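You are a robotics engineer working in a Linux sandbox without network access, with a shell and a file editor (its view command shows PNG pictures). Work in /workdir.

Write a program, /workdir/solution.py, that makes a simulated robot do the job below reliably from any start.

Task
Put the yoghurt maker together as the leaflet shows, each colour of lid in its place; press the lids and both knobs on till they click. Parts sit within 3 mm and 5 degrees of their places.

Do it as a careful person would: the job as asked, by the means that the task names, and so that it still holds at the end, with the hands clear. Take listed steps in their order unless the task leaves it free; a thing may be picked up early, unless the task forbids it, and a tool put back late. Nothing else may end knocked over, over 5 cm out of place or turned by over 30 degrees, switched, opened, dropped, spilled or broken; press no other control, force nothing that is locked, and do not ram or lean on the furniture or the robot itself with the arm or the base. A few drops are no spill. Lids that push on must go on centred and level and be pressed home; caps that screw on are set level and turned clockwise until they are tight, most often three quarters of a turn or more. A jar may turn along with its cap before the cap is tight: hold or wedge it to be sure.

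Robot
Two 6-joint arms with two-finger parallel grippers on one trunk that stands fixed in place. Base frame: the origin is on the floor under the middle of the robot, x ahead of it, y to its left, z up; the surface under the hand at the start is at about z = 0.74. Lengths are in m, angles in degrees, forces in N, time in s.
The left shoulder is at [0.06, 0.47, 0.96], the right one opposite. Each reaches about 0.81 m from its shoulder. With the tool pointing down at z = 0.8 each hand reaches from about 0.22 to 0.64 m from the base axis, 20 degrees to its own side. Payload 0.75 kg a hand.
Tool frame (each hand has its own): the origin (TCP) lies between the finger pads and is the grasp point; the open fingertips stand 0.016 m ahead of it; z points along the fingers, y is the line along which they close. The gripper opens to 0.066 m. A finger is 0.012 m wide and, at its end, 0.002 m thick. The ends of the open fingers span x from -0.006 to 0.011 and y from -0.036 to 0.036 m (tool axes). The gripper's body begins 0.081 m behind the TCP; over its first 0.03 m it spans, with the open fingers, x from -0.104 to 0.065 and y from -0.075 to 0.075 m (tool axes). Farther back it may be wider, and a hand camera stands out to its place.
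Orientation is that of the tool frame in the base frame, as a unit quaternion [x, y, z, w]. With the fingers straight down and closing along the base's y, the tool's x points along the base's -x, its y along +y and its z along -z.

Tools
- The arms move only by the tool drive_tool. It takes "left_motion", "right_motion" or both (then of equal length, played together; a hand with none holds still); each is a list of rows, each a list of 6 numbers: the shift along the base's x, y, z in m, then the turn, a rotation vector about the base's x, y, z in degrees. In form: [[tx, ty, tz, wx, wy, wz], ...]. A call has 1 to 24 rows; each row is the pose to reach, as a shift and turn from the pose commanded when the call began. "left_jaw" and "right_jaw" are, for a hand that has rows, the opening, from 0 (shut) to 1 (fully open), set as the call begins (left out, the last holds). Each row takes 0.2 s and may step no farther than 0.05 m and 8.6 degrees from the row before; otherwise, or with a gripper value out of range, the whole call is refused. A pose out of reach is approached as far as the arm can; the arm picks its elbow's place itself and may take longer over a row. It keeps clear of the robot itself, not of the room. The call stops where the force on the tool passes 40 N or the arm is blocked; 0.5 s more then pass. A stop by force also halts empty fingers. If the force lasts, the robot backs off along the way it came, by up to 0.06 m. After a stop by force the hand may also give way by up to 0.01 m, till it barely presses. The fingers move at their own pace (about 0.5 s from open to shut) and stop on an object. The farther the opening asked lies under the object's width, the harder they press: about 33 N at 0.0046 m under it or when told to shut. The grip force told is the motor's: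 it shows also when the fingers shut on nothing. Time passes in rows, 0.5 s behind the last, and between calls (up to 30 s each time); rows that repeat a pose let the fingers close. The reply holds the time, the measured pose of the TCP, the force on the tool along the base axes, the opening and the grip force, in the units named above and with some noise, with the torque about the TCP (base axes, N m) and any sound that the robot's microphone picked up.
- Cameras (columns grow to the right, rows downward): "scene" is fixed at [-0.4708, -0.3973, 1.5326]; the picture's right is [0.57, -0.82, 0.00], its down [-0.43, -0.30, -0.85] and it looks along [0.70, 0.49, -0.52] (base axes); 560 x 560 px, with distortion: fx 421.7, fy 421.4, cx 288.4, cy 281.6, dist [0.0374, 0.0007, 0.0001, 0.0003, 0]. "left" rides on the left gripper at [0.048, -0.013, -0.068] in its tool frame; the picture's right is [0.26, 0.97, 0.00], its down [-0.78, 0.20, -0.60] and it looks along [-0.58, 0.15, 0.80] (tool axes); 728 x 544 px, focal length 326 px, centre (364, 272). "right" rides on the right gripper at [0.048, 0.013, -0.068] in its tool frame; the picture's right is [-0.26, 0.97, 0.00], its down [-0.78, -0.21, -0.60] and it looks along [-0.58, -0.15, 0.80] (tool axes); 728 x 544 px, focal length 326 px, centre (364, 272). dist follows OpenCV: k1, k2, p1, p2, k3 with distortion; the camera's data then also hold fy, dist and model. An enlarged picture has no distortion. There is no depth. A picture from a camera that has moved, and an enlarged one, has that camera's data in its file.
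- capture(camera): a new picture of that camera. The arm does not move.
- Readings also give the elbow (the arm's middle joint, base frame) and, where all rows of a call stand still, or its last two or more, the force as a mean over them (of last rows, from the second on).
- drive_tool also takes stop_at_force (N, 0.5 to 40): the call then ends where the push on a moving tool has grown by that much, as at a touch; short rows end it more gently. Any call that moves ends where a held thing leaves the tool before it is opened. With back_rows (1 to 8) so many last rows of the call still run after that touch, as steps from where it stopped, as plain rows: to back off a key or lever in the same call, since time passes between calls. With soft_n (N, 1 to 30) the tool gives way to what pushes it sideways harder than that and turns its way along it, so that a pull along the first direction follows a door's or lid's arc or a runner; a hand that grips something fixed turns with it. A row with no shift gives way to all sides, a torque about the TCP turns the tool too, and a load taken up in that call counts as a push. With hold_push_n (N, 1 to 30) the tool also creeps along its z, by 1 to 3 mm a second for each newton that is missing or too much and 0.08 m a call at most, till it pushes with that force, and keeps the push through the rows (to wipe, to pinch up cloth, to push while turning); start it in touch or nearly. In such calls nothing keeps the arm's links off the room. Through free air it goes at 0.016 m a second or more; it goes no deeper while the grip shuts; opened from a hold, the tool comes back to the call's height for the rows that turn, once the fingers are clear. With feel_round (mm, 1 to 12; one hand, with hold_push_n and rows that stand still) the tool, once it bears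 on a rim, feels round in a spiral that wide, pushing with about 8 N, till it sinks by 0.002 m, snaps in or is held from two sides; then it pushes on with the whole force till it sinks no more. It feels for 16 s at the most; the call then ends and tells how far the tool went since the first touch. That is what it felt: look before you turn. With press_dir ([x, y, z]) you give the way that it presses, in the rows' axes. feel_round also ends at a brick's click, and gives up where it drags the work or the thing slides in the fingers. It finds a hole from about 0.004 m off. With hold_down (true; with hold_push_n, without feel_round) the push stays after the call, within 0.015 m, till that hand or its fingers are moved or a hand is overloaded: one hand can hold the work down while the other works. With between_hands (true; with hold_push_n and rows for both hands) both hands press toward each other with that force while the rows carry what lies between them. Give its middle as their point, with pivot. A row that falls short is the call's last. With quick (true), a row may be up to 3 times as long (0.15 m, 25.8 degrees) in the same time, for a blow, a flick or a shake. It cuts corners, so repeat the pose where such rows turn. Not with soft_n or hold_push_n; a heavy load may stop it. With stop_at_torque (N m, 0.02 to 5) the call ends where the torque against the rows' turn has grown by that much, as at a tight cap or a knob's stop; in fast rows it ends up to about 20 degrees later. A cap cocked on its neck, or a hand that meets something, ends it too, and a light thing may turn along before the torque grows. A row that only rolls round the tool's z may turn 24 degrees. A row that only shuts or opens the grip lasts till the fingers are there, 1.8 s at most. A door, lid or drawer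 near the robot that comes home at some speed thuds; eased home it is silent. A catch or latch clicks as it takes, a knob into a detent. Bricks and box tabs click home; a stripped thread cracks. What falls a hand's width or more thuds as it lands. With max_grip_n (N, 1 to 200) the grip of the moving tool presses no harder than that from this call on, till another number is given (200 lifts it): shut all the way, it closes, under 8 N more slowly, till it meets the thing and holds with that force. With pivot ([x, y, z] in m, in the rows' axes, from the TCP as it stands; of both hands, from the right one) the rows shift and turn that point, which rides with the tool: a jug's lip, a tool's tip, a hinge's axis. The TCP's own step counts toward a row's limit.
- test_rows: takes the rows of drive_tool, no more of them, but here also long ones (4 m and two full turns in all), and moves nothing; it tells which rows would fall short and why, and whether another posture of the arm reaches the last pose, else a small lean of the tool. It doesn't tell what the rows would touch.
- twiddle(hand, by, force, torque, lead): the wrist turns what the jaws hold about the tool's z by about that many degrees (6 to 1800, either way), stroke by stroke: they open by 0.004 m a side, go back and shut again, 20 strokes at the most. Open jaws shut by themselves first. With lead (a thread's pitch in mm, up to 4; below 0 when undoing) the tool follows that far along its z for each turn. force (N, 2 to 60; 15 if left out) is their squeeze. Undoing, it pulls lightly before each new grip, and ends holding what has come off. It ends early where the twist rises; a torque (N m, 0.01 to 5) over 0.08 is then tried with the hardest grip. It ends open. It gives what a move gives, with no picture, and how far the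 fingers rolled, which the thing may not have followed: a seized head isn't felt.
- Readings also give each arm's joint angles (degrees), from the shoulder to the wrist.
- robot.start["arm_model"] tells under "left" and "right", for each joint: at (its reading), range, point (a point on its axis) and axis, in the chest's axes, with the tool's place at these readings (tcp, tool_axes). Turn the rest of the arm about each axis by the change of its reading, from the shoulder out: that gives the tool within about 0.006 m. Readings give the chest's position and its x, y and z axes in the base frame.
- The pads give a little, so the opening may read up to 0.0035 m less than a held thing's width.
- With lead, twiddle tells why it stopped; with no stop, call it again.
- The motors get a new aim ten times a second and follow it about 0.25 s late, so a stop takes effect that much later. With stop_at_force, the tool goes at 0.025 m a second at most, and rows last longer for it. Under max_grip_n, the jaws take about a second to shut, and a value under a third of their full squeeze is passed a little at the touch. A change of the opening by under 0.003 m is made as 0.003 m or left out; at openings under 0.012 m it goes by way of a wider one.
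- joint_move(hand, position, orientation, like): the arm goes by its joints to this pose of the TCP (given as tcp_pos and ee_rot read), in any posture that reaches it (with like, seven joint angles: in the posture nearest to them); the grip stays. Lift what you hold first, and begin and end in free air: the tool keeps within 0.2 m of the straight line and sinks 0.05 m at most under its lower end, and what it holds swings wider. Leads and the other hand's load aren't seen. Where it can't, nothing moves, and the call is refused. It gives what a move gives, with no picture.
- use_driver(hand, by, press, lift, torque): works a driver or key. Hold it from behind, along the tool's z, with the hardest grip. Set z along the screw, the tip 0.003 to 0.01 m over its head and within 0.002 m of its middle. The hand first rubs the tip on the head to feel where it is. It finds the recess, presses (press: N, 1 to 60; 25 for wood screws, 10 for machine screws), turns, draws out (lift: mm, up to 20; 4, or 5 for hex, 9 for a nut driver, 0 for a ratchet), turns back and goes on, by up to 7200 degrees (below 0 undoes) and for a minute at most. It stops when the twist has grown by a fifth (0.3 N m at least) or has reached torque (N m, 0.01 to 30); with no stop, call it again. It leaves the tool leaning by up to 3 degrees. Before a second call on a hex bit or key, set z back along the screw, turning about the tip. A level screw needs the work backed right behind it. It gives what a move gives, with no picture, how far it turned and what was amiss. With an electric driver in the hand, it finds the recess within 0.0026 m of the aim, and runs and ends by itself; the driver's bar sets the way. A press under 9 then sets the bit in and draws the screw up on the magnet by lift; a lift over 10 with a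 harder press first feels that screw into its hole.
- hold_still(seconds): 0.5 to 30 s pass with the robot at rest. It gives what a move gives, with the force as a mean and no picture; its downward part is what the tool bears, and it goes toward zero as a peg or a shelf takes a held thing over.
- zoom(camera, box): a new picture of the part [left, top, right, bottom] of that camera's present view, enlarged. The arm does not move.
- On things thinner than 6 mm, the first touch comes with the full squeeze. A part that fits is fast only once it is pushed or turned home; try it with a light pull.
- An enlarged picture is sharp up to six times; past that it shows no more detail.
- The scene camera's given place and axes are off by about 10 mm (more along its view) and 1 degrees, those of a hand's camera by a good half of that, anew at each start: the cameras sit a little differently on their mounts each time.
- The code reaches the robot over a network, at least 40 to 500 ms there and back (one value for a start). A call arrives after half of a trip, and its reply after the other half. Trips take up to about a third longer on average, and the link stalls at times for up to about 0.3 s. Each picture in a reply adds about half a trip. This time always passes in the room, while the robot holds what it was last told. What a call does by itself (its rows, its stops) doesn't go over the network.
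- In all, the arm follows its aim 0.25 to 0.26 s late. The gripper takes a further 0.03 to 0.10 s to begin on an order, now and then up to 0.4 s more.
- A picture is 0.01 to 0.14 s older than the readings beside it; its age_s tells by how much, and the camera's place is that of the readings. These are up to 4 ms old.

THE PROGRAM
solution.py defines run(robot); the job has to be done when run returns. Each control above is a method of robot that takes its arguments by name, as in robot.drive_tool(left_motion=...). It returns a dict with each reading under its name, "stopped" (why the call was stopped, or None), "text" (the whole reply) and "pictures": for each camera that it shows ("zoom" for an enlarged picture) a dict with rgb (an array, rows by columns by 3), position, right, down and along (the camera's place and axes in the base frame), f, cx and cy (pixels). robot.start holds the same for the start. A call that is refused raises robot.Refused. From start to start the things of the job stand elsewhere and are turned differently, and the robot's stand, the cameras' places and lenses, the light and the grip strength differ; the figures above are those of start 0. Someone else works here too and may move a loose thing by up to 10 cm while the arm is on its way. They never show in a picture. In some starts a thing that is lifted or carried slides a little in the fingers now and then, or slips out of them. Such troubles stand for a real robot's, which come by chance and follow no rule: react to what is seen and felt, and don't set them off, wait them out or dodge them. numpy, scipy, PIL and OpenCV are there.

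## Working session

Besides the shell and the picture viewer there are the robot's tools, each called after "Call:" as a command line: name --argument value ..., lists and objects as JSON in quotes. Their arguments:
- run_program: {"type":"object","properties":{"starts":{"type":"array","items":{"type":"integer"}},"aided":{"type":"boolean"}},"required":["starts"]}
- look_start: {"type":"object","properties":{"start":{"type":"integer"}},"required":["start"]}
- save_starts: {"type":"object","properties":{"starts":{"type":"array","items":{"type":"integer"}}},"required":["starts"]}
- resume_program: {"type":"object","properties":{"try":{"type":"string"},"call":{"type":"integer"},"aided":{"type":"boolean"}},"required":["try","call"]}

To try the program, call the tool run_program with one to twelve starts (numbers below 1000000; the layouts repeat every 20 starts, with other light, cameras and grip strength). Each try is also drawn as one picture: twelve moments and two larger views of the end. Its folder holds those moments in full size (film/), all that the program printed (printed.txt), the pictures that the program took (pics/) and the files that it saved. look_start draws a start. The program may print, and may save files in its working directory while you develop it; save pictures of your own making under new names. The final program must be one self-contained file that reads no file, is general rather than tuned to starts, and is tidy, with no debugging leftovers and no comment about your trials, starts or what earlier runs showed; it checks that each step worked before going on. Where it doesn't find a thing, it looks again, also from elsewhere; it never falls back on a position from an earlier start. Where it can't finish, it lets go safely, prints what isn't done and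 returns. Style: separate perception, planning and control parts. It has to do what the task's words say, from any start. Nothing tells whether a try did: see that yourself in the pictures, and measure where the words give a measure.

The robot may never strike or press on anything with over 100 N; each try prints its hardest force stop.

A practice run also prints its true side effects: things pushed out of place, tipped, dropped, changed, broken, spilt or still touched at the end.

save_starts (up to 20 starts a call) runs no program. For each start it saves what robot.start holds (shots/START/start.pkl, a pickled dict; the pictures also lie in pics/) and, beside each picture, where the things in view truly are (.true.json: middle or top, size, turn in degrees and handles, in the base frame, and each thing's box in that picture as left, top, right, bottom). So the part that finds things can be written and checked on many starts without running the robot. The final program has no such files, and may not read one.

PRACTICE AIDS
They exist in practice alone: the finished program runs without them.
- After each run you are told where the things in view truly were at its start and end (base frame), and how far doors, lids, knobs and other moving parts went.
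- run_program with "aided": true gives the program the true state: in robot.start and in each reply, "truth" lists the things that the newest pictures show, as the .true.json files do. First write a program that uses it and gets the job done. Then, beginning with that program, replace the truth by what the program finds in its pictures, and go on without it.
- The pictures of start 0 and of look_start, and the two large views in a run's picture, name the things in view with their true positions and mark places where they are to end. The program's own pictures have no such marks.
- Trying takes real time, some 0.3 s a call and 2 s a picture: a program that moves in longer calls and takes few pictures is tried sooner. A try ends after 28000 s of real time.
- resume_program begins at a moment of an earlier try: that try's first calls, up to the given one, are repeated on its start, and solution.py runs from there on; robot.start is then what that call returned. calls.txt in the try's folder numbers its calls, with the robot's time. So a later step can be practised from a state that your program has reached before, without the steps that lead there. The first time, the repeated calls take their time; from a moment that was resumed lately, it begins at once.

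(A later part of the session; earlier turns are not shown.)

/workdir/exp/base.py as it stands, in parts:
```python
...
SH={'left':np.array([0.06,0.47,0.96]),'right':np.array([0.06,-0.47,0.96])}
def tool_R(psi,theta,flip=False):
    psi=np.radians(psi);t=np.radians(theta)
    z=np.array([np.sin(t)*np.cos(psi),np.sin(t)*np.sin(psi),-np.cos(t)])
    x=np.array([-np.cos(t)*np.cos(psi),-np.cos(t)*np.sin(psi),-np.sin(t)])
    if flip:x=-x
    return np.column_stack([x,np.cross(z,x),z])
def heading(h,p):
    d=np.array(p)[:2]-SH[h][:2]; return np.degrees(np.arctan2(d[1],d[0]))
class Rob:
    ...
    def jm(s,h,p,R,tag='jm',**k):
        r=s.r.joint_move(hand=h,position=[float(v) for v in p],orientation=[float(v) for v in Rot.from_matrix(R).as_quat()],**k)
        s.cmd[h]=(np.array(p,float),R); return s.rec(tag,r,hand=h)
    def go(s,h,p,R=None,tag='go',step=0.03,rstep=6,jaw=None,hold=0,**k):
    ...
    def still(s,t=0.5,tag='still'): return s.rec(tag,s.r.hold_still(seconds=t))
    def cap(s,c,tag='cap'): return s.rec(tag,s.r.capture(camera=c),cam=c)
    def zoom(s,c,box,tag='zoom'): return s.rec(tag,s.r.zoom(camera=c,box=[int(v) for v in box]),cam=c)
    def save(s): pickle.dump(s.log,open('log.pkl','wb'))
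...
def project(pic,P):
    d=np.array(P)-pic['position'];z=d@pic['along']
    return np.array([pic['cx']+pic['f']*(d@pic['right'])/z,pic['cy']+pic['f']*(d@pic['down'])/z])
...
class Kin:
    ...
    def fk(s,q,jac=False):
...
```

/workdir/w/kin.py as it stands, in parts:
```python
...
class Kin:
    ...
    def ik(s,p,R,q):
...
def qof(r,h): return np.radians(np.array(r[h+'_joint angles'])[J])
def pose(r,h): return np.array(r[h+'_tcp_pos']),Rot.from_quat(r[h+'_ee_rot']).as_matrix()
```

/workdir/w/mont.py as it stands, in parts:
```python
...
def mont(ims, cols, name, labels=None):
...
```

```bash
cd /workdir; cat > w/an2.py <<'E'
import pickle,sys,glob; sys.path.insert(0,'w')
from kin import *
np.set_printoptions(precision=2,suppress=True,linewidth=200)
d=sorted(glob.glob('runs/*'))[-1]
L=pickle.load(open(d+'/log.pkl','rb'))
h='left';st=L[0]['r'];K=Kin(st,h)
q0=K.ik(*L[1]['cmd'][h],qof(L[1]['r'],h));print(np.degrees(q0))
import cv2
im=np.full((900,1500,3),255,np.uint8);n=0
for e in L[1:]:
    r=e['r'];q=qof(r,h)
    if e['tag'] in('jm','still'): print(e['tag'],r['t'],np.degrees(q-q0),(np.array(r[h+'_tcp_pos'])-e['cmd'][h][0])*1000,r[h+'_wrist_force'])
for j in range(6):
    E=[e for e in L if e['tag'].startswith(f'j{j} ')]
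    print('joint',j);print(' cmd',*['%5s'%e['tag'].split()[1] for e in E])
    for k in range(6):
        if k==j or j in(1,2): print('  q%d'%k,*['%5.1f'%np.degrees(qof(e['r'],h)-q0)[k] for e in E])
E
python3 w/an2.py
```

```text
[ 44.94  13.78 101.78  -5.61  45.    14.92]
jm 1.8 [0.36 1.62 0.22 0.11 0.1  0.68] [ -3.7  -0.3 -14.4] [6.2, -7.3, -1.6]
still 2.9 [ 0.26  1.52  0.32  0.11 -0.    0.48] [ -3.7   0.2 -14.3] [5.5, -7.4, -1.0]
still 4.0 [ 0.26  1.52  0.32  0.11 -0.    0.48] [ -3.8   0.4 -14.2] [5.3, -7.3, -1.6]
still 5.0 [ 0.26  1.52  0.42  0.11 -0.    0.48] [ -3.8   0.5 -14.2] [6.0, -6.6, -0.7]
still 6.1 [ 0.26  1.52  0.42  0.11 -0.    0.48] [ -3.9   0.6 -14.1] [5.5, -6.8, -2.2]
still 7.7 [ 0.26  1.42  0.42  0.11 -0.    0.48] [ -3.9   0.8 -14. ] [5.4, -6.0, -1.4]
still 9.3 [ 0.26  1.42  0.42  0.11 -0.    0.48] [ -3.9   0.9 -13.9] [4.6, -5.5, -1.5]
still 11.8 [ 0.26  1.32  0.52  0.11 -0.    0.48] [ -3.9   1.4 -13.8] [4.4, -4.9, -1.1]
still 16.4 [ 0.16  1.32  0.52  0.11 -0.1   0.48] [ -3.9   1.7 -13.4] [3.9, -4.8, -1.2]
still 25.0 [ 0.16  1.22  0.62  0.11 -0.1   0.38] [ -3.6   1.8 -12.9] [3.1, -3.7, -1.9]
joint 0
 cmd     1     2     3     4     5     4     3     2     1     0    -1    -2    -3    -4    -5    -3    -1     0     1     2     3     0
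  q0   0.9   1.9   2.9   3.7   4.9   4.3   3.3   2.3   1.1   0.2  -0.7  -1.7  -2.8  -3.8  -4.8  -3.1  -1.3  -0.2   0.8   1.7   2.8   0.4
joint 1
 cmd     1     2     3     4     5     4     3     2     1     0    -1    -2    -3    -4    -5    -3    -1     0     1     2     3     0
  q0   0.4   0.3   0.3   0.3   0.3   0.3   0.2   0.2   0.2   0.2   0.2   0.2   0.2   0.2   0.2   0.2   0.2   0.2   0.1   0.1   0.1   0.1
  q1   1.4   2.3   3.3   4.3   5.2   5.2   4.7   3.8   2.8   1.5   0.7  -0.1  -1.2  -2.5  -3.4  -2.8  -0.7   0.2   1.1   2.3   3.3   1.8
  q2   0.5   0.5   0.5   0.5   0.5   0.5   0.5   0.5   0.5   0.5   0.5   0.5   0.5   0.5   0.5   0.5   0.5   0.5   0.5   0.5   0.5   0.5
  q3   0.0   0.0   0.0   0.0   0.0  -0.1  -0.1   0.1   0.1   0.2   0.2   0.2   0.4  -0.2  -0.2   0.1   0.2   0.2   0.2   0.3   0.3   0.0
  q4  -0.0  -0.0   0.1   0.1   0.2   0.3  -0.0   0.3   0.2  -0.0   0.1   0.5   0.5   0.1   0.2  -0.0   0.2  -0.0  -0.3  -0.1  -0.0   0.2
  q5   0.1  -0.0  -0.0  -0.0  -0.0   0.1  -0.0  -0.1  -0.1  -0.3  -0.2  -0.2  -0.4   0.1   0.1  -0.0  -0.1  -0.1  -0.1  -0.3  -0.3  -0.2
joint 2
 cmd     1     2     3     4     5     4     3     2     1     0    -1    -2    -3    -4    -5    -3    -1     0     1     2     3     0
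  q0   0.1   0.1   0.1   0.1   0.1   0.1   0.1   0.1   0.1   0.1   0.1   0.1   0.1   0.1   0.1   0.1   0.1   0.1   0.1   0.1   0.1   0.1
  q1   1.6   1.5   1.5   1.4   1.4   1.4   1.4   1.4   1.4   1.4   1.3   1.3   1.3   1.3   1.3   1.3   1.3   1.3   1.3   1.2   1.2   1.2
  q2   1.1   2.1   3.1   4.1   4.7   4.8   3.7   2.7   1.9   0.9   0.2  -0.8  -1.6  -2.7  -3.6  -2.7  -1.1   0.1   1.1   2.2   2.9   0.8
  q3   0.3   0.1   0.0   0.1   0.1   0.1   0.1   0.1   0.2   0.2   0.3  -0.1   0.0   0.2   0.3   0.0   0.1   0.1   0.3  -0.2   0.0   0.3
  q4  -0.1  -0.1   0.1  -0.0   0.3   0.2   0.3   0.3   0.3   0.2  -0.0  -0.0  -0.1  -0.0  -0.0  -0.1   0.1  -0.0   0.1   0.1   0.3   0.2
  q5  -0.3  -0.3  -0.3  -0.2  -0.1  -0.1  -0.1  -0.1  -0.1  -0.1  -0.1  -0.1  -0.1  -0.1  -0.1  -0.1  -0.1  -0.1  -0.1  -0.0  -0.0  -0.0
joint 3
 cmd     1     2     3     4     5     4     3     2     1     0    -1    -2    -3    -4    -5    -3    -1     0     1     2     3     0
  q3   0.8   1.8   2.5   4.0   4.7   4.2   3.6   2.4   1.2   0.7  -0.5  -1.8  -2.3  -3.5  -4.9  -3.0  -1.0  -0.2   0.7   1.5   2.9   0.3
joint 4
 cmd     1     2     3     4     5     4     3     2     1     0    -1    -2    -3    -4    -5    -3    -1     0     1     2     3     0
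  q4   0.6   1.6   2.9   3.9   4.8   4.2   3.3   2.6   1.1   0.3  -0.4  -1.8  -2.5  -3.4  -4.6  -3.2  -0.7  -0.2   1.0   2.1   3.2   0.3
joint 5
 cmd     1     2     3     4     5     4     3     2     1     0    -1    -2    -3    -4    -5    -3    -1     0     1     2     3     0
  q5   0.7   1.3   2.8   3.7   4.6   4.5   3.4   2.3   1.5   0.8  -0.7  -1.6  -2.6  -3.3  -4.9  -3.3  -1.6   0.1   0.9   1.7   2.6   0.3
```

```bash
cd /workdir; cat > exp/e3.py <<'E'
def run(robot):
    b=Rob(robot);h='left';K=Kin(robot.start,h)
    try:
        p=np.array([0.40,0.15,0.92]);R=tool_R(heading(h,p)+10,20)
        b.jm(h,p,R)
        q0=K.ik(p,R,qof(b.last,h))
        for j in [0,1,2,4]:
            seq=list(np.arange(0,2.4,0.15))+list(np.arange(2.4,0,-0.15))
            for a in seq:
                q=q0.copy();q[j]+=np.radians(a)
                b.go(h,*K.fk(q),tag=f'j{j} {a:.2f}')
        for i in range(12): b.go(h,*K.fk(q0),tag='same')
    finally:
        b.save()
E
cat exp/base.py exp/e3.py > solution.py
```

```text
(no output)
```

Call:
run_program --starts '[1]' --aided true

```text
start 1: the program ran to its end; ended at 129 s after 141 calls; force stops 0; side effects: none; picture: runs/005_start1/film.png
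truly, at the start (base frame, m): yoghurt maker middle [0.398, 0.078, 0.768], turned -83.0 degrees; stoneware jar middle [0.49, -0.24, 0.777], turned 180.0 degrees; stoneware jar middle [0.49, -0.31, 0.777], turned 180.0 degrees; stoneware jar middle [0.42, -0.24, 0.777], turned 180.0 degrees; stoneware jar middle [0.42, -0.31, 0.777], turned 180.0 degrees; stoneware jar middle [0.49, -0.17, 0.777], turned 180.0 degrees; stoneware jar middle [0.42, -0.17, 0.777], turned 180.0 degrees; stoneware jar middle [0.502, -0.095, 0.777], turned 75.0 degrees; yoghurt maker dome middle [0.361, 0.359, 0.775], turned 24.0 degrees; jar lid middle [0.35, -0.24, 0.752], turned 180.0 degrees; jar lid middle [0.28, -0.17, 0.752], turned 180.0 degrees; jar lid middle [0.35, -0.31, 0.752], turned 180.0 degrees; jar lid middle [0.28, -0.24, 0.752], turned 180.0 degrees; jar lid middle [0.35, -0.1, 0.752], turned 180.0 degrees; jar lid middle [0.35, -0.17, 0.752], turned 180.0 degrees; jar lid middle [0.28, -0.31, 0.752], turned 180.0 degrees
truly, at the end (base frame, m): yoghurt maker middle [0.398, 0.078, 0.768], turned -83.0 degrees; stoneware jar middle [0.49, -0.24, 0.777], turned 180.0 degrees; stoneware jar middle [0.49, -0.31, 0.777], turned 180.0 degrees; stoneware jar middle [0.42, -0.24, 0.777], turned 180.0 degrees; stoneware jar middle [0.42, -0.31, 0.777], turned 180.0 degrees; stoneware jar middle [0.49, -0.17, 0.777], turned 180.0 degrees; stoneware jar middle [0.42, -0.17, 0.777], turned 180.0 degrees; stoneware jar middle [0.502, -0.095, 0.777], turned 75.0 degrees; yoghurt maker dome middle [0.361, 0.359, 0.775], turned 24.0 degrees; jar lid middle [0.35, -0.24, 0.752], turned 180.0 degrees; jar lid middle [0.28, -0.17, 0.752], turned 180.0 degrees; jar lid middle [0.35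, -0.31, 0.752], turned 180.0 degrees; jar lid middle [0.28, -0.24, 0.752], turned 180.0 degrees; jar lid middle [0.35, -0.1, 0.752], turned 180.0 degrees; jar lid middle [0.35, -0.17, 0.752], turned 180.0 degrees; jar lid middle [0.28, -0.31, 0.752], turned 180.0 degrees
```

```bash
cd /workdir; cat > w/an2.py <<'E'
import pickle,sys,glob; sys.path.insert(0,'w')
from kin import *
np.set_printoptions(precision=2,suppress=True,linewidth=200)
d=sorted(glob.glob('runs/*'))[-1]
L=pickle.load(open(d+'/log.pkl','rb'))
h='left';st=L[0]['r'];K=Kin(st,h)
q0=K.ik(*L[1]['cmd'][h],qof(L[1]['r'],h));print(np.degrees(q0))
import cv2
im=np.full((900,1500,3),255,np.uint8)
E=L[1:];n=len(E)
Q=np.array([np.degrees(qof(e['r'],h)-q0) for e in E]);C=np.array([np.degrees(K.ik(*e['cmd'][h],q0)-q0) for e in E]);P=np.array([e['r'][h+'_tcp_pos'] for e in E])*1000
def pl(y,y0,sc,col):
    pts=np.c_[np.arange(n)*1480/n+10,y0-y*sc].astype(np.int32);cv2.polylines(im,[pts],False,col,1)
    for p in pts:cv2.circle(im,tuple(int(v) for v in p),2,col,-1)
for j in range(6):
    y0=110+j*110;cv2.line(im,(0,y0),(1500,y0),(200,200,200));pl(Q[:,j],y0,30,(0,0,255));pl(C[:,j],y0,30,(0,0,0))
for k in range(3): pl(P[:,k]-P[0,k],790,4,[(0,0,255),(0,160,0),(255,0,0)][k])
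cv2.imwrite('w/a.png',im)
for e in E[-6:]:print(e['r']['t'],e['r'][h+'_tcp_pos'],e['r'][h+'_joint angles'])
E
python3 w/an2.py
```

```text
[ 44.96  13.73 101.81  -5.61  45.01  14.94]
124.4 [0.3972, 0.1536, 0.909] [44.9, 14.7, 0.0, 102.3, -5.7, 45.2, 14.9]
125.3 [0.3972, 0.1536, 0.9091] [44.9, 14.7, 0.0, 102.3, -5.7, 45.2, 14.9]
126.2 [0.3972, 0.1536, 0.9091] [44.9, 14.7, 0.0, 102.3, -5.7, 45.2, 14.9]
127.1 [0.3971, 0.1535, 0.909] [44.9, 14.7, 0.0, 102.3, -5.7, 45.2, 14.9]
128.0 [0.3971, 0.1535, 0.909] [44.9, 14.7, 0.0, 102.3, -5.7, 45.2, 14.9]
128.9 [0.3971, 0.1535, 0.9091] [44.9, 14.7, 0.0, 102.3, -5.7, 45.2, 14.9]
```

View /workdir/w/a.png

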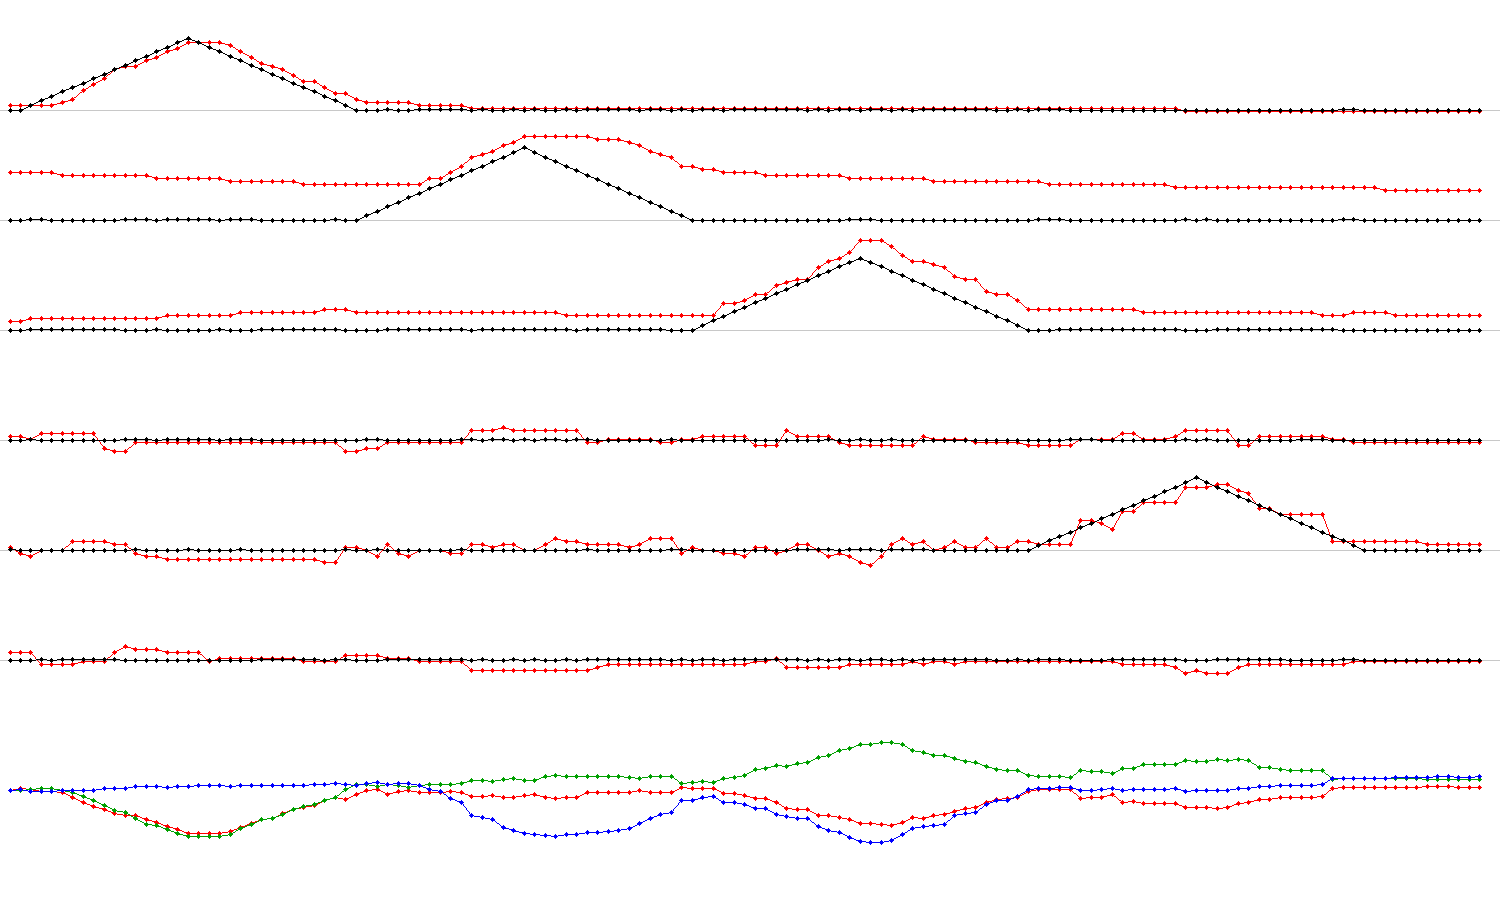

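```bash
cd /workdir; python3 - <<'E'
import pickle,sys; sys.path.insert(0,'w')
from mont import mont
L=pickle.load(open('runs/003_start0/log.pkl','rb'))
Z=[e for e in L if e['tag']=='zoom'];C=[e for e in L if e['tag']=='cap']
print(len(Z))
mont([Z[2]['r']['pictures']['zoom']['rgb'],C[4]['r']['pictures']['left']['rgb'],C[5]['r']['pictures']['left']['rgb'],Z[9]['r']['pictures']['zoom']['rgb']],2,'w/a.png')
sys.path.insert(0,'w')
from kin import *
np.set_printoptions(precision=4,suppress=True)
for e in L:
    if e['tag']=='jaw':
        h=e['cam'];p,R=pose(e['last'],h);pic=e['r']['pictures'][h];print(h,e['last'][h+'_opening'],R.T@(pic['position']-p),R.T@pic['along'])
E
```

```text
16
left 0.05 [ 0.0481 -0.0126 -0.0676] [-0.5769  0.1534  0.8024]
left 0.0329 [ 0.0477 -0.0123 -0.0676] [-0.5756  0.1521  0.8035]
left 0.017 [ 0.0479 -0.0125 -0.0673] [-0.576   0.1516  0.8033]
left 0.0 [ 0.0479 -0.0127 -0.0674] [-0.5752  0.1536  0.8034]
left 0.0659 [ 0.0479 -0.0127 -0.0674] [-0.5753  0.1537  0.8033]
right 0.05 [ 0.0469  0.0125 -0.0677] [-0.5764 -0.1503  0.8032]
right 0.0329 [ 0.0468  0.0123 -0.0678] [-0.5774 -0.1511  0.8024]
right 0.017 [ 0.0471  0.0122 -0.0677] [-0.5772 -0.1501  0.8027]
right 0.0 [ 0.047   0.0125 -0.0677] [-0.5773 -0.1501  0.8026]
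right 0.0656 [ 0.0469  0.0125 -0.0678] [-0.5765 -0.1508  0.8031]
```

View /workdir/w/a.png

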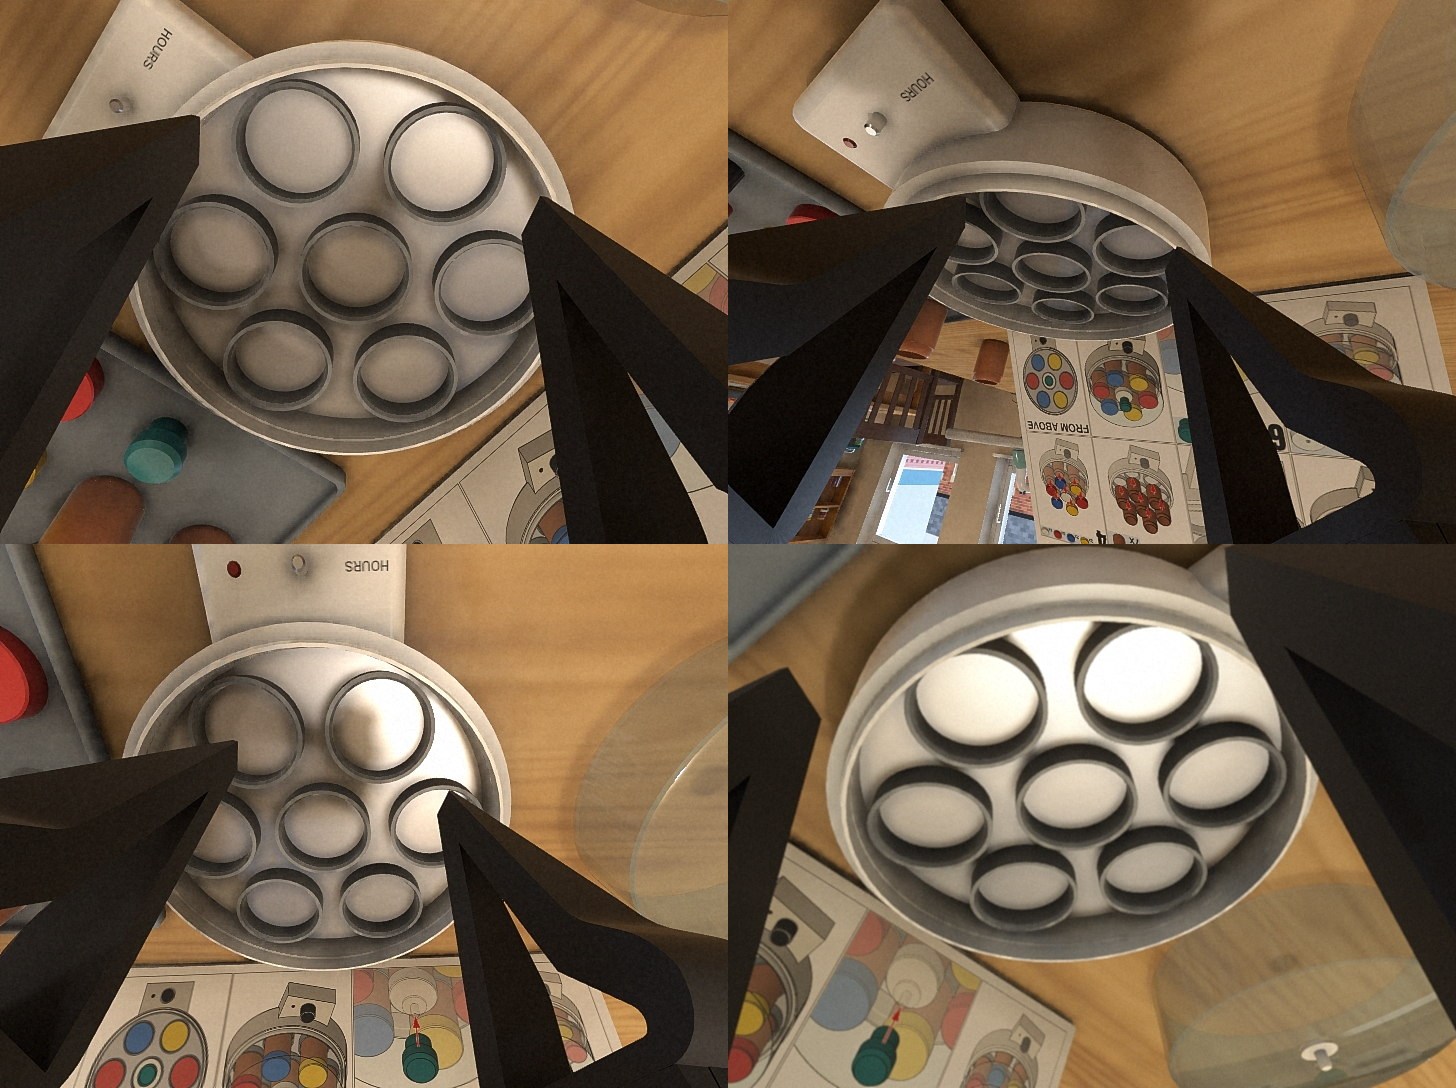

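```bash
cd /workdir
cat > w/vis.py <<'E'
import numpy as np, cv2
from scipy.spatial.transform import Rotation as Rot
from scipy.optimize import least_squares
def rv(w): return Rot.from_rotvec(w).as_matrix()
class View:
    def __init__(s,pic):
        s.rgb=pic['rgb'];s.f=pic['f'];s.c=np.array([pic['cx'],pic['cy']])-0.5
        s.R=Rot.from_matrix(np.column_stack([pic['right'],pic['down'],pic['along']])).as_matrix();s.p=np.array(pic['position'],float)
        s.lab=cv2.cvtColor(cv2.GaussianBlur(s.rgb.astype(np.float32)/255,(0,0),0.7),cv2.COLOR_RGB2Lab)
        s.h,s.w=s.rgb.shape[:2]
        s.block=np.zeros((s.h,s.w),bool)
    def proj(s,X,R=None,p=None):
        R=s.R if R is None else R;p=s.p if p is None else p
        Y=(X-p)@R
        return s.c+s.f*Y[...,:2]/Y[...,2:]
    def ray(s,u):
        u=np.array(u,float);d=np.concatenate([(u-s.c)/s.f,np.ones(u.shape[:-1]+(1,))],-1)@s.R.T
        return d/np.linalg.norm(d,axis=-1,keepdims=True)
    def onz(s,u,z):
        d=s.ray(u);return s.p+d*((z-s.p[2])/d[...,2:])
def tube_hits(eye,X,tubes,eps=2e-4):
    D=X-eye;hit=np.zeros(len(X),bool)
    a=D[:,0]**2+D[:,1]**2+1e-12
    dz=np.where(np.abs(D[:,2])<1e-9,1e-9,D[:,2])
    for (x,y,ri,ro,z0,z1) in tubes:
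        o=eye[:2]-[x,y];b=D[:,:2]@o;c=o@o
        t0=(z0+eps-eye[2])/dz;t1=(z1-eps-eye[2])/dz
        lo=np.clip(np.minimum(t0,t1),0,1);hi=np.clip(np.maximum(t0,t1),0,1)
        r2=lambda t:a*t*t+2*b*t+c
        rmin=r2(np.clip(-b/a,lo,hi));rmax=np.maximum(r2(lo),r2(hi))
        hit|=(hi>lo)&(rmin<(ro-eps)**2)&(rmax>(ri+eps)**2 if ri>0 else True)
    return hit
def profiles(v,U,N,reach,step=0.5):
    k=np.arange(-reach-1,reach+1.01,step);T=np.c_[-N[:,1],N[:,0]];out=0
    for t in(-1.5,0,1.5):
        P=(U[:,None]+T[:,None]*t+N[:,None]*k[None,:,None]).astype(np.float32)
        out=out+cv2.remap(v.lab,P[...,0],P[...,1],cv2.INTER_LINEAR,borderMode=cv2.BORDER_REPLICATE)/3
    m=int(round(1/step))
    return k[m:-m],out[:,2*m:]-out[:,:-2*m]
def dark_mask(v,thr=17):
    m=(v.lab[...,0]<thr).astype(np.uint8)
    m=cv2.morphologyEx(m,cv2.MORPH_OPEN,np.ones((13,13),np.uint8))
    n,l=cv2.connectedComponents(m);keep=set(l[-1])|set(l[:,0])|set(l[:,-1]);keep.discard(0)
    return cv2.dilate(np.isin(l,list(keep)).astype(np.uint8),np.ones((15,15),np.uint8))>0
E
cat > w/ba1.py <<'E'
import pickle,sys; sys.path.insert(0,'w')
from vis import *; from mont import mont
np.set_printoptions(precision=4,suppress=True,linewidth=200)
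L=pickle.load(open('runs/003_start0/log.pkl','rb'))
a=np.radians(-89+90);C=np.array([0.461+0.022,0.0694,0.74]);RM=rv([0,0,a])
names=['s','ri','ro','zf','zr','li','lo','zs']
G=dict(s=0.063,ri=0.0245,ro=0.027,zf=0.025,zr=0.037,li=0.0955,lo=0.098,zs=0.048)
def socks(g): return [(0,0)]+[(g['s']*np.cos(t),g['s']*np.sin(t)) for t in np.radians(30+60*np.arange(6))]
def circles(g):
    out=[]
    for x,y in socks(g):
        out+=[(x,y,g['ri'],g['zr'],'it',40),(x,y,g['ro'],g['zr'],'ot',40),(x,y,g['ri'],g['zf'],'ib',40),(x,y,g['ro'],g['zf'],'ob',40)]
    out+=[(0,0,g['li'],0.056,'li',120),(0,0,g['lo'],0.056,'lo',120)]
    return out
def tubes(g): return [(x,y,g['ri'],g['ro'],g['zf']-0.001,g['zr']) for x,y in socks(g)]+[(0,0,g['li'],g['lo'],0,0.056),(0,0,g['li'],0.103,0,g['zs'])]
def pts(g):
    X=[];O=[];K=[]
    for x,y,r,z,k,n in circles(g):
        t=np.arange(n)*2*np.pi/n;o=np.c_[np.cos(t),np.sin(t),0*t];X.append(o*r+[x,y,z]);O.append(o);K+=[k]*n
    return np.vstack(X),np.vstack(O),np.array(K)
def samples(v,g):
    X,O,K=pts(g);ok=~tube_hits(v.p,X,tubes(g))
    U=v.proj(X);T=v.proj(X+1e-4*np.cross([0,0,1],O))-U;T/=np.linalg.norm(T,axis=1)[:,None];N=np.c_[-T[:,1],T[:,0]]
    N*=np.sign(np.sum(N*(v.proj(X+1e-4*O)-U),1))[:,None]
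    near=np.sum(O*(v.p-X),1)>0
    pol=np.select([K=='it',K=='ot',K=='ib',K=='ob',K=='li',K=='lo'],[np.where(near,-1,1),np.where(near,-1,1),-1,1,1,-1])
    ok&=(U>6).all(1)&(U<[v.w-7,v.h-7]).all(1)
    Ui=np.clip(U.round().astype(int),0,[v.w-1,v.h-1]);ok&=~v.block[Ui[:,1],Ui[:,0]]
    i=np.flatnonzero(ok);return i,U[i],N[i],pol[i],K[i]
def coarse(v,g,rad=40):
    i,U,N,pol,K=samples(v,g);Lb=cv2.GaussianBlur(v.lab[...,0],(0,0),1.5)
    gx=cv2.Sobel(Lb,cv2.CV_32F,1,0)/8*~v.block;gy=cv2.Sobel(Lb,cv2.CV_32F,0,1)/8*~v.block
    m=np.hypot(gx,gy);gx=gx/(m+1.5);gy=gy/(m+1.5)
    best=(-1,)
    for sc in [0.94,0.96,0.98,1,1.02,1.04,1.06]:
      for an in np.radians([-4,-2,0,2,4]):
        A=sc*np.array([[np.cos(an),-np.sin(an)],[np.sin(an),np.cos(an)]]);U2=(U-U.mean(0))@A.T+U.mean(0)
        s=np.arange(-rad,rad+1,2);px=np.clip(U2[::2,0,None,None].round().astype(int)+s[None,None,:],0,v.w-1);py=np.clip(U2[::2,1,None,None].round().astype(int)+s[None,:,None],0,v.h-1)
        S=((gx[py,px]*N[::2,0,None,None]+gy[py,px]*N[::2,1,None,None])*pol[::2,None,None]).mean(0)
        k=np.unravel_index(S.argmax(),S.shape)
        if S[k]>best[0]:best=(S[k],U2+[s[k[1]],s[k[0]]])
    X=pts(g)[0][i]
    r=least_squares(lambda x:np.r_[(v.proj(X,rv(x[:3])@v.R,v.p+x[3:])-best[1]).ravel(),x[:3]*100,x[3:]*300],np.zeros(6))
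    v.R=rv(r.x[:3])@v.R;v.p=v.p+r.x[3:];return best[0]
def match(v,g,reach):
    i,U,N,pol,K=samples(v,g);k,d=profiles(v,U,N,reach);s=d[...,0]*pol[:,None]
    j=np.clip((s*np.exp(-0.5*(k/reach)**2)).argmax(1),1,len(k)-2);n=np.arange(len(j));a,b,c=s[n,j-1],s[n,j],s[n,j+1]
    ok=(b>2)&(b>=a)&(b>=c);off=k[j]+0.5*0.5*(a-c)/np.minimum(a-2*b+c,-1e-6)
    return i[ok],(U+N*off[:,None])[ok],N[ok],K[ok]
def draw(v,g):
    im=v.rgb.copy();i,U,N,pol,K=samples(v,g)
    for u in U: cv2.circle(im,(int(u[0]*16),int(u[1]*16)),10,(0,255,0),-1,cv2.LINE_AA,4)
    return im
if __name__=='__main__':
    V=[]
    for e in L:
        if e['tag'] in('cap','zoom'):
            v=View(list(e['r']['pictures'].values())[0]);v.block=dark_mask(v);v.R=RM.T@v.R;v.p=RM.T@(v.p-C);v.R0=v.R;v.p0=v.p;v.e=e
            if e['tag']=='zoom': v.R=V[-1].R;v.p=V[-1].p
            else: print(coarse(v,G))
            V.append(v)
    for reach in [5,4,3,3,2,2,2]:
        M=[match(v,G,reach*(1.4 if v.f>400 else 1)) for v in V]
        def res(x):
            g=dict(zip(names,x[:8]));g['lo']=G['lo'];g['zs']=G['zs'];X=pts(g)[0];out=[]
            for n,(v,(i,E,N,K)) in enumerate(zip(V,M)):
                y=x[8+6*n:14+6*n];out.append(np.sum((v.proj(X[i],rv(y[:3])@v.R,v.p+y[3:])-E)*N,1))
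            return np.concatenate(out)
        from scipy.sparse import lil_matrix
        S=lil_matrix((sum(len(m[0]) for m in M),8+6*len(V)),dtype=int);S[:,:8]=1;o=0
        for n,m in enumerate(M):S[o:o+len(m[0]),8+6*n:14+6*n]=1;o+=len(m[0])
        r=least_squares(res,np.r_[[G[n] for n in names],np.zeros(6*len(V))],jac_sparsity=S,loss='cauchy',f_scale=reach/5,x_scale='jac',max_nfev=15)
        G.update({n:x for n,x in zip(names[:6],r.x)})
        for n,v in enumerate(V):y=r.x[8+6*n:14+6*n];v.R=rv(y[:3])@v.R;v.p=v.p+y[3:]
        print(reach,{k:round(float(x)*1000,2) for k,x in G.items()},np.median(np.abs(r.fun)),len(r.fun))
    for v in V: print(v.e['cam'],int(v.f),(v.p-v.p0)*1000,Rot.from_matrix(v.R@v.R0.T).as_rotvec(degrees=True))
    mont([draw(V[k],G) for k in [5,8,10,23]],2,'w/a.png')
    pickle.dump((G,[(v.R,v.p,v.R0,v.p0) for v in V]),open('w/ba1.pkl','wb'))
E
time python3 w/ba1.py
```

```text
0.42643482811064537
0.3961247998050716
0.31761644802814953
0.3524326999716848
0.33015640768023263
0.3502032756725078
0.363526844825405
0.2973394849868675
0.49082753016528075
0.4685643705944737
0.48812777720673967
0.3862121592542155
0.2959560201854729
0.4078928129158464
0.505120715282978
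0.37326520112344885
5 {'s': 64.5, 'ri': 25.08, 'ro': 25.98, 'zf': 26.02, 'zr': 38.07, 'li': 95.01, 'lo': 98.0, 'zs': 48.0} 1.1323672103834412 19610
4 {'s': 64.92, 'ri': 25.39, 'ro': 25.86, 'zf': 26.6, 'zr': 38.75, 'li': 94.71, 'lo': 98.0, 'zs': 48.0} 0.9144402560761863 20628
3 {'s': 65.05, 'ri': 25.56, 'ro': 25.84, 'zf': 26.94, 'zr': 39.18, 'li': 94.55, 'lo': 98.0, 'zs': 48.0} 0.7231455684892248 18370
3 {'s': 65.16, 'ri': 25.67, 'ro': 25.88, 'zf': 27.18, 'zr': 39.5, 'li': 94.44, 'lo': 98.0, 'zs': 48.0} 0.6965944551970862 18893
2 {'s': 65.23, 'ri': 25.77, 'ro': 25.91, 'zf': 27.31, 'zr': 39.7, 'li': 94.42, 'lo': 98.0, 'zs': 48.0} 0.5074962353124497 14460
2 {'s': 65.31, 'ri': 25.83, 'ro': 25.97, 'zf': 27.48, 'zr': 39.9, 'li': 94.36, 'lo': 98.0, 'zs': 48.0} 0.4994187033896215 15322
2 {'s': 65.41, 'ri': 25.91, 'ro': 26.03, 'zf': 27.65, 'zr': 40.09, 'li': 94.29, 'lo': 98.0, 'zs': 48.0} 0.4782122038134311 15643
left 325 [-4.3942  5.4612  9.5039] [ 1.0296 -0.7054 -1.1544]
left 632 [-4.1342  5.0058  9.7383] [ 1.2258 -0.6996 -1.2744]
left 325 [-5.7333  4.5647  9.3281] [ 1.1603 -0.0852 -1.1841]
left 521 [-6.7424  4.4996 10.5712] [ 1.3346 -0.1309 -1.2471]
left 325 [0.109  3.284  8.9906] [ 0.9174 -0.8547 -1.4329]
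left 525 [-0.095   2.8087  8.0196] [ 0.9287 -0.8843 -1.3254]
left 325 [-4.8444  7.2796  7.0152] [ 1.3115 -0.7145 -0.7437]
left 445 [-5.3106  7.2969  7.5261] [ 1.4259 -0.7792 -0.8213]
left 325 [-7.2172  9.5473  5.8056] [ 1.3354 -0.6789 -0.3508]
left 469 [-7.7319  9.2936  6.19  ] [ 1.5233 -0.732  -0.327 ]
left 325 [-3.7399  2.5707  6.4042] [ 1.0577  0.0412 -1.0553]
left 387 [-3.6001  2.4551  6.2463] [ 1.1454  0.0736 -1.045 ]
left 325 [-0.1628  4.2105  9.2791] [ 0.3856 -1.1193 -1.3497]
left 600 [-0.288   4.0137  9.1172] [ 0.4205 -1.1101 -1.2615]
left 325 [0.5378 4.09   3.2219] [ 0.8716 -1.7377 -0.6353]
left 399 [0.1118 2.9805 2.6239] [ 0.9765 -1.8684 -0.5051]
right 325 [ 3.5988  5.8551 -6.5189] [ 2.9462  2.0914 -2.3587]
right 619 [ 4.9748  8.0612 -9.5951] [ 2.9288  2.1153 -2.5042]
right 325 [ 0.9393  7.6822 -6.2423] [ 2.6822  2.7409 -2.6554]
right 550 [ 1.4917  9.2537 -7.6847] [ 2.5411  2.6779 -2.5783]
right 325 [ 0.6515  6.2279 -8.4683] [ 2.109   1.0564 -3.1426]
right 573 [ 1.5827  7.135  -9.1592] [ 2.1024  1.1376 -3.2207]
right 325 [ 3.3167  7.401  -4.2574] [ 2.9388  2.0531 -2.892 ]
right 442 [ 3.5417  7.1225 -4.8498] [ 3.0318  1.9974 -2.7767]
right 325 [ 4.9233  9.4187 -2.7491] [ 3.0223  1.9283 -3.6332]
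right 460 [ 5.5891  8.3063 -3.6021] [ 3.0909  1.7616 -3.2802]
right 325 [-2.2959  7.0721 -4.6029] [ 1.2859  2.5869 -2.4912]
right 557 [-3.0364  6.5744 -4.1246] [ 1.3272  2.5712 -2.6793]
right 325 [ 1.6419  4.77   -9.4877] [ 2.1174  0.7601 -2.8463]
right 639 [  2.8677   5.5588 -11.0681] [ 2.2008  0.8026 -2.9863]
right 325 [ 7.5628  4.416  -7.1101] [ 2.7349  1.1481 -2.6177]
right 440 [ 7.7154  4.2712 -7.3231] [ 2.7002  1.1249 -2.5147]
real	0m12.397s
user	0m17.975s
sys	0m0.778s
```

View /workdir/w/a.png

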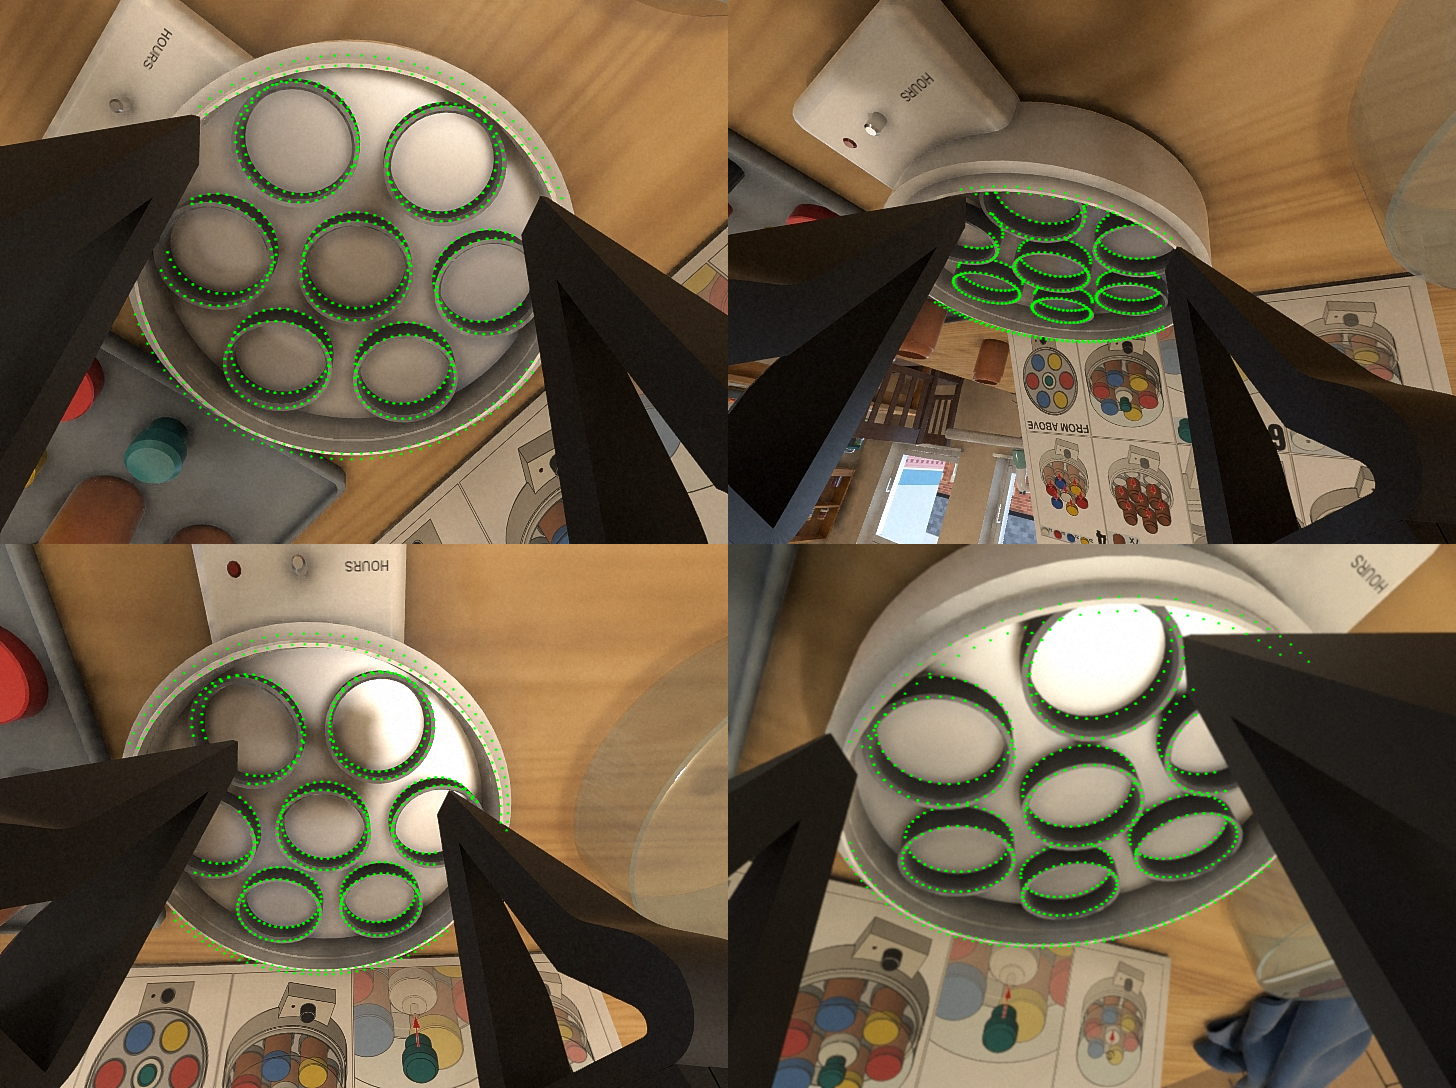

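```bash
cd /workdir; cat > exp/e4.py <<'E'
def run(robot):
    b=Rob(robot)
    T=robot.start['truth']
    T=T if isinstance(T,list) else T['things']
    mk=[t for t in T if t['name']=='yoghurt maker'][0]
    dome=np.array([t for t in T if t['name']=='yoghurt maker dome'][0]['centre'])
    a=np.radians(mk['yaw']);f=np.array([-np.sin(a),np.cos(a),0]);C=np.array(mk['centre'])+0.022*f;C[2]=0.78
    def look(h,P,dist,theta,dpsi,size,zmin=0.83,extra=()):
        P=np.array(P)
        R=tool_R(heading(h,P)+dpsi,theta)
        lk=R@np.array([-0.45,0,0.89])
        p=P-lk*dist-R@np.array([0.048,0,-0.068])
        p[2]=max(p[2],zmin)
        while np.linalg.norm(p-0.2*R[:,2]-SH[h])>0.585:
            p[:2]-=0.005*np.array([np.cos(np.radians(heading(h,p))),np.sin(np.radians(heading(h,p)))])
        b.go(h,p,R);b.still(1.0)
        pic=b.cap(h)['pictures'][h]
        for Q,s in [(P,size)]+list(extra):
            u=project(pic,Q);w=max(46,pic['f']*s/((Q-pic['position'])@pic['along']))
            if 0<u[0]<728 and 0<u[1]<544: b.zoom(h,[max(0,u[0]-w),max(0,u[1]-w),min(728,u[0]+w),min(544,u[1]+w)])
    try:
        b.jm('right',[0.3,-0.35,1.0],tool_R(0,0))
        b.jm('left',[0.3,0.25,1.0],tool_R(-40,0))
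        h='left'
        sh=C-0.122*f
        for th,dp,d in [(-20,20,0.2),(0,0,0.2),(20,-20,0.2),(35,20,0.2)]:
            look(h,C,d,th,dp,0.11,extra=[(C-0.09*f,0.03),(C,0.035)])
        for th,dp,d in [(-20,30,0.15),(10,-20,0.15),(40,30,0.17)]:
            look(h,sh,d,th,dp,0.06,extra=[(sh,0.015)])
        b.go(h,b.cmd[h][0]+[0,0,0.08])
        top=dome+[0,0,0.028]
        for th,dp,d in [(-20,0,0.25),(0,-20,0.2),(20,20,0.2),(40,0,0.22)]:
            look(h,top,d,th,dp,0.11,0.85,extra=[(top,0.015)])
        b.go(h,[0.3,0.35,1.0],tool_R(0,0))
        h='right'
        J=[t['centre'] for t in T if t['name']=='stoneware jar'];Ld=[t['centre'] for t in T if t['name']=='jar lid']
        x0=min(l[0] for l in Ld);y0=max(l[1] for l in Ld)
        for P,s in [([x0,y0,0.755],0.02),([x0+0.14,y0,0.76],0.02),([x0+0.14,y0-0.07,0.78],0.04),([x0+0.07,y0-0.07,0.755],0.03)]:
            for th,dp,d in [(-25,0,0.17),(5,-25,0.15),(40,20,0.16)]:
                look(h,P,d,th,dp,s,0.835 if th<30 else 0.80)
            b.go(h,b.cmd[h][0]+[0,0,0.06])
    finally:
        b.save()
E
cat exp/base.py exp/e4.py > solution.py
```

```text
(no output)
```

Call:
run_program --starts '[8]' --aided true

```text
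start 8: the program ran to its end; ended at 110 s after 115 calls; force stops 0; side effects: none; picture: runs/006_start8/film.png
truly, at the start (base frame, m): yoghurt maker middle [0.416, 0.067, 0.768], turned -94.0 degrees; stoneware jar middle [0.49, -0.24, 0.777], turned 180.0 degrees; stoneware jar middle [0.49, -0.31, 0.777], turned 180.0 degrees; stoneware jar middle [0.42, -0.24, 0.777], turned 180.0 degrees; stoneware jar middle [0.42, -0.31, 0.777], turned 180.0 degrees; stoneware jar middle [0.49, -0.17, 0.777], turned 180.0 degrees; stoneware jar middle [0.42, -0.17, 0.777], turned 180.0 degrees; stoneware jar middle [0.49, -0.1, 0.777], turned 180.0 degrees; yoghurt maker dome middle [0.401, 0.321, 0.775], turned -92.0 degrees; jar lid middle [0.35, -0.24, 0.752], turned 180.0 degrees; jar lid middle [0.28, -0.17, 0.752], turned 180.0 degrees; jar lid middle [0.35, -0.31, 0.752], turned 180.0 degrees; jar lid middle [0.28, -0.24, 0.752], turned 180.0 degrees; jar lid middle [0.35, -0.1, 0.752], turned 180.0 degrees; jar lid middle [0.35, -0.17, 0.752], turned 180.0 degrees; jar lid middle [0.28, -0.31, 0.752], turned 180.0 degrees
truly, at the end (base frame, m): yoghurt maker middle [0.416, 0.067, 0.768], turned -94.0 degrees; stoneware jar middle [0.49, -0.24, 0.777], turned 180.0 degrees; stoneware jar middle [0.49, -0.31, 0.777], turned 180.0 degrees; stoneware jar middle [0.432, -0.25, 0.777], turned -180.0 degrees; stoneware jar middle [0.42, -0.31, 0.777], turned 180.0 degrees; stoneware jar middle [0.49, -0.17, 0.777], turned 180.0 degrees; stoneware jar middle [0.447, -0.189, 0.777], turned -179.0 degrees; stoneware jar middle [0.49, -0.1, 0.777], turned 180.0 degrees; yoghurt maker dome middle [0.401, 0.321, 0.775], turned -92.0 degrees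; jar lid middle [0.35, -0.24, 0.752], turned 180.0 degrees; jar lid middle [0.28, -0.17, 0.752], turned 180.0 degrees; jar lid middle [0.35, -0.31, 0.752], turned 180.0 degrees; jar lid middle [0.28, -0.24, 0.752], turned 180.0 degrees; jar lid middle [0.35, -0.1, 0.752], turned 180.0 degrees; jar lid middle [0.35, -0.17, 0.752], turned 180.0 degrees; jar lid middle [0.28, -0.31, 0.752], turned 180.0 degrees
```

```bash
cd /workdir; python3 - <<'E'
import pickle,sys,glob; sys.path.insert(0,'w')
from mont import mont
import cv2
d=sorted(glob.glob('runs/*'))[-1];print(d)
L=pickle.load(open(d+'/log.pkl','rb'))
Z=[(i,e) for i,e in enumerate(L) if e['tag']=='zoom']
print(len(Z))
mont([cv2.resize(e['r']['pictures']['zoom']['rgb'],None,fx=.45,fy=.45,interpolation=cv2.INTER_AREA) for i,e in Z],6,'w/a.png',[i for i,e in Z])
E
```

```text
runs/006_start8
38
```

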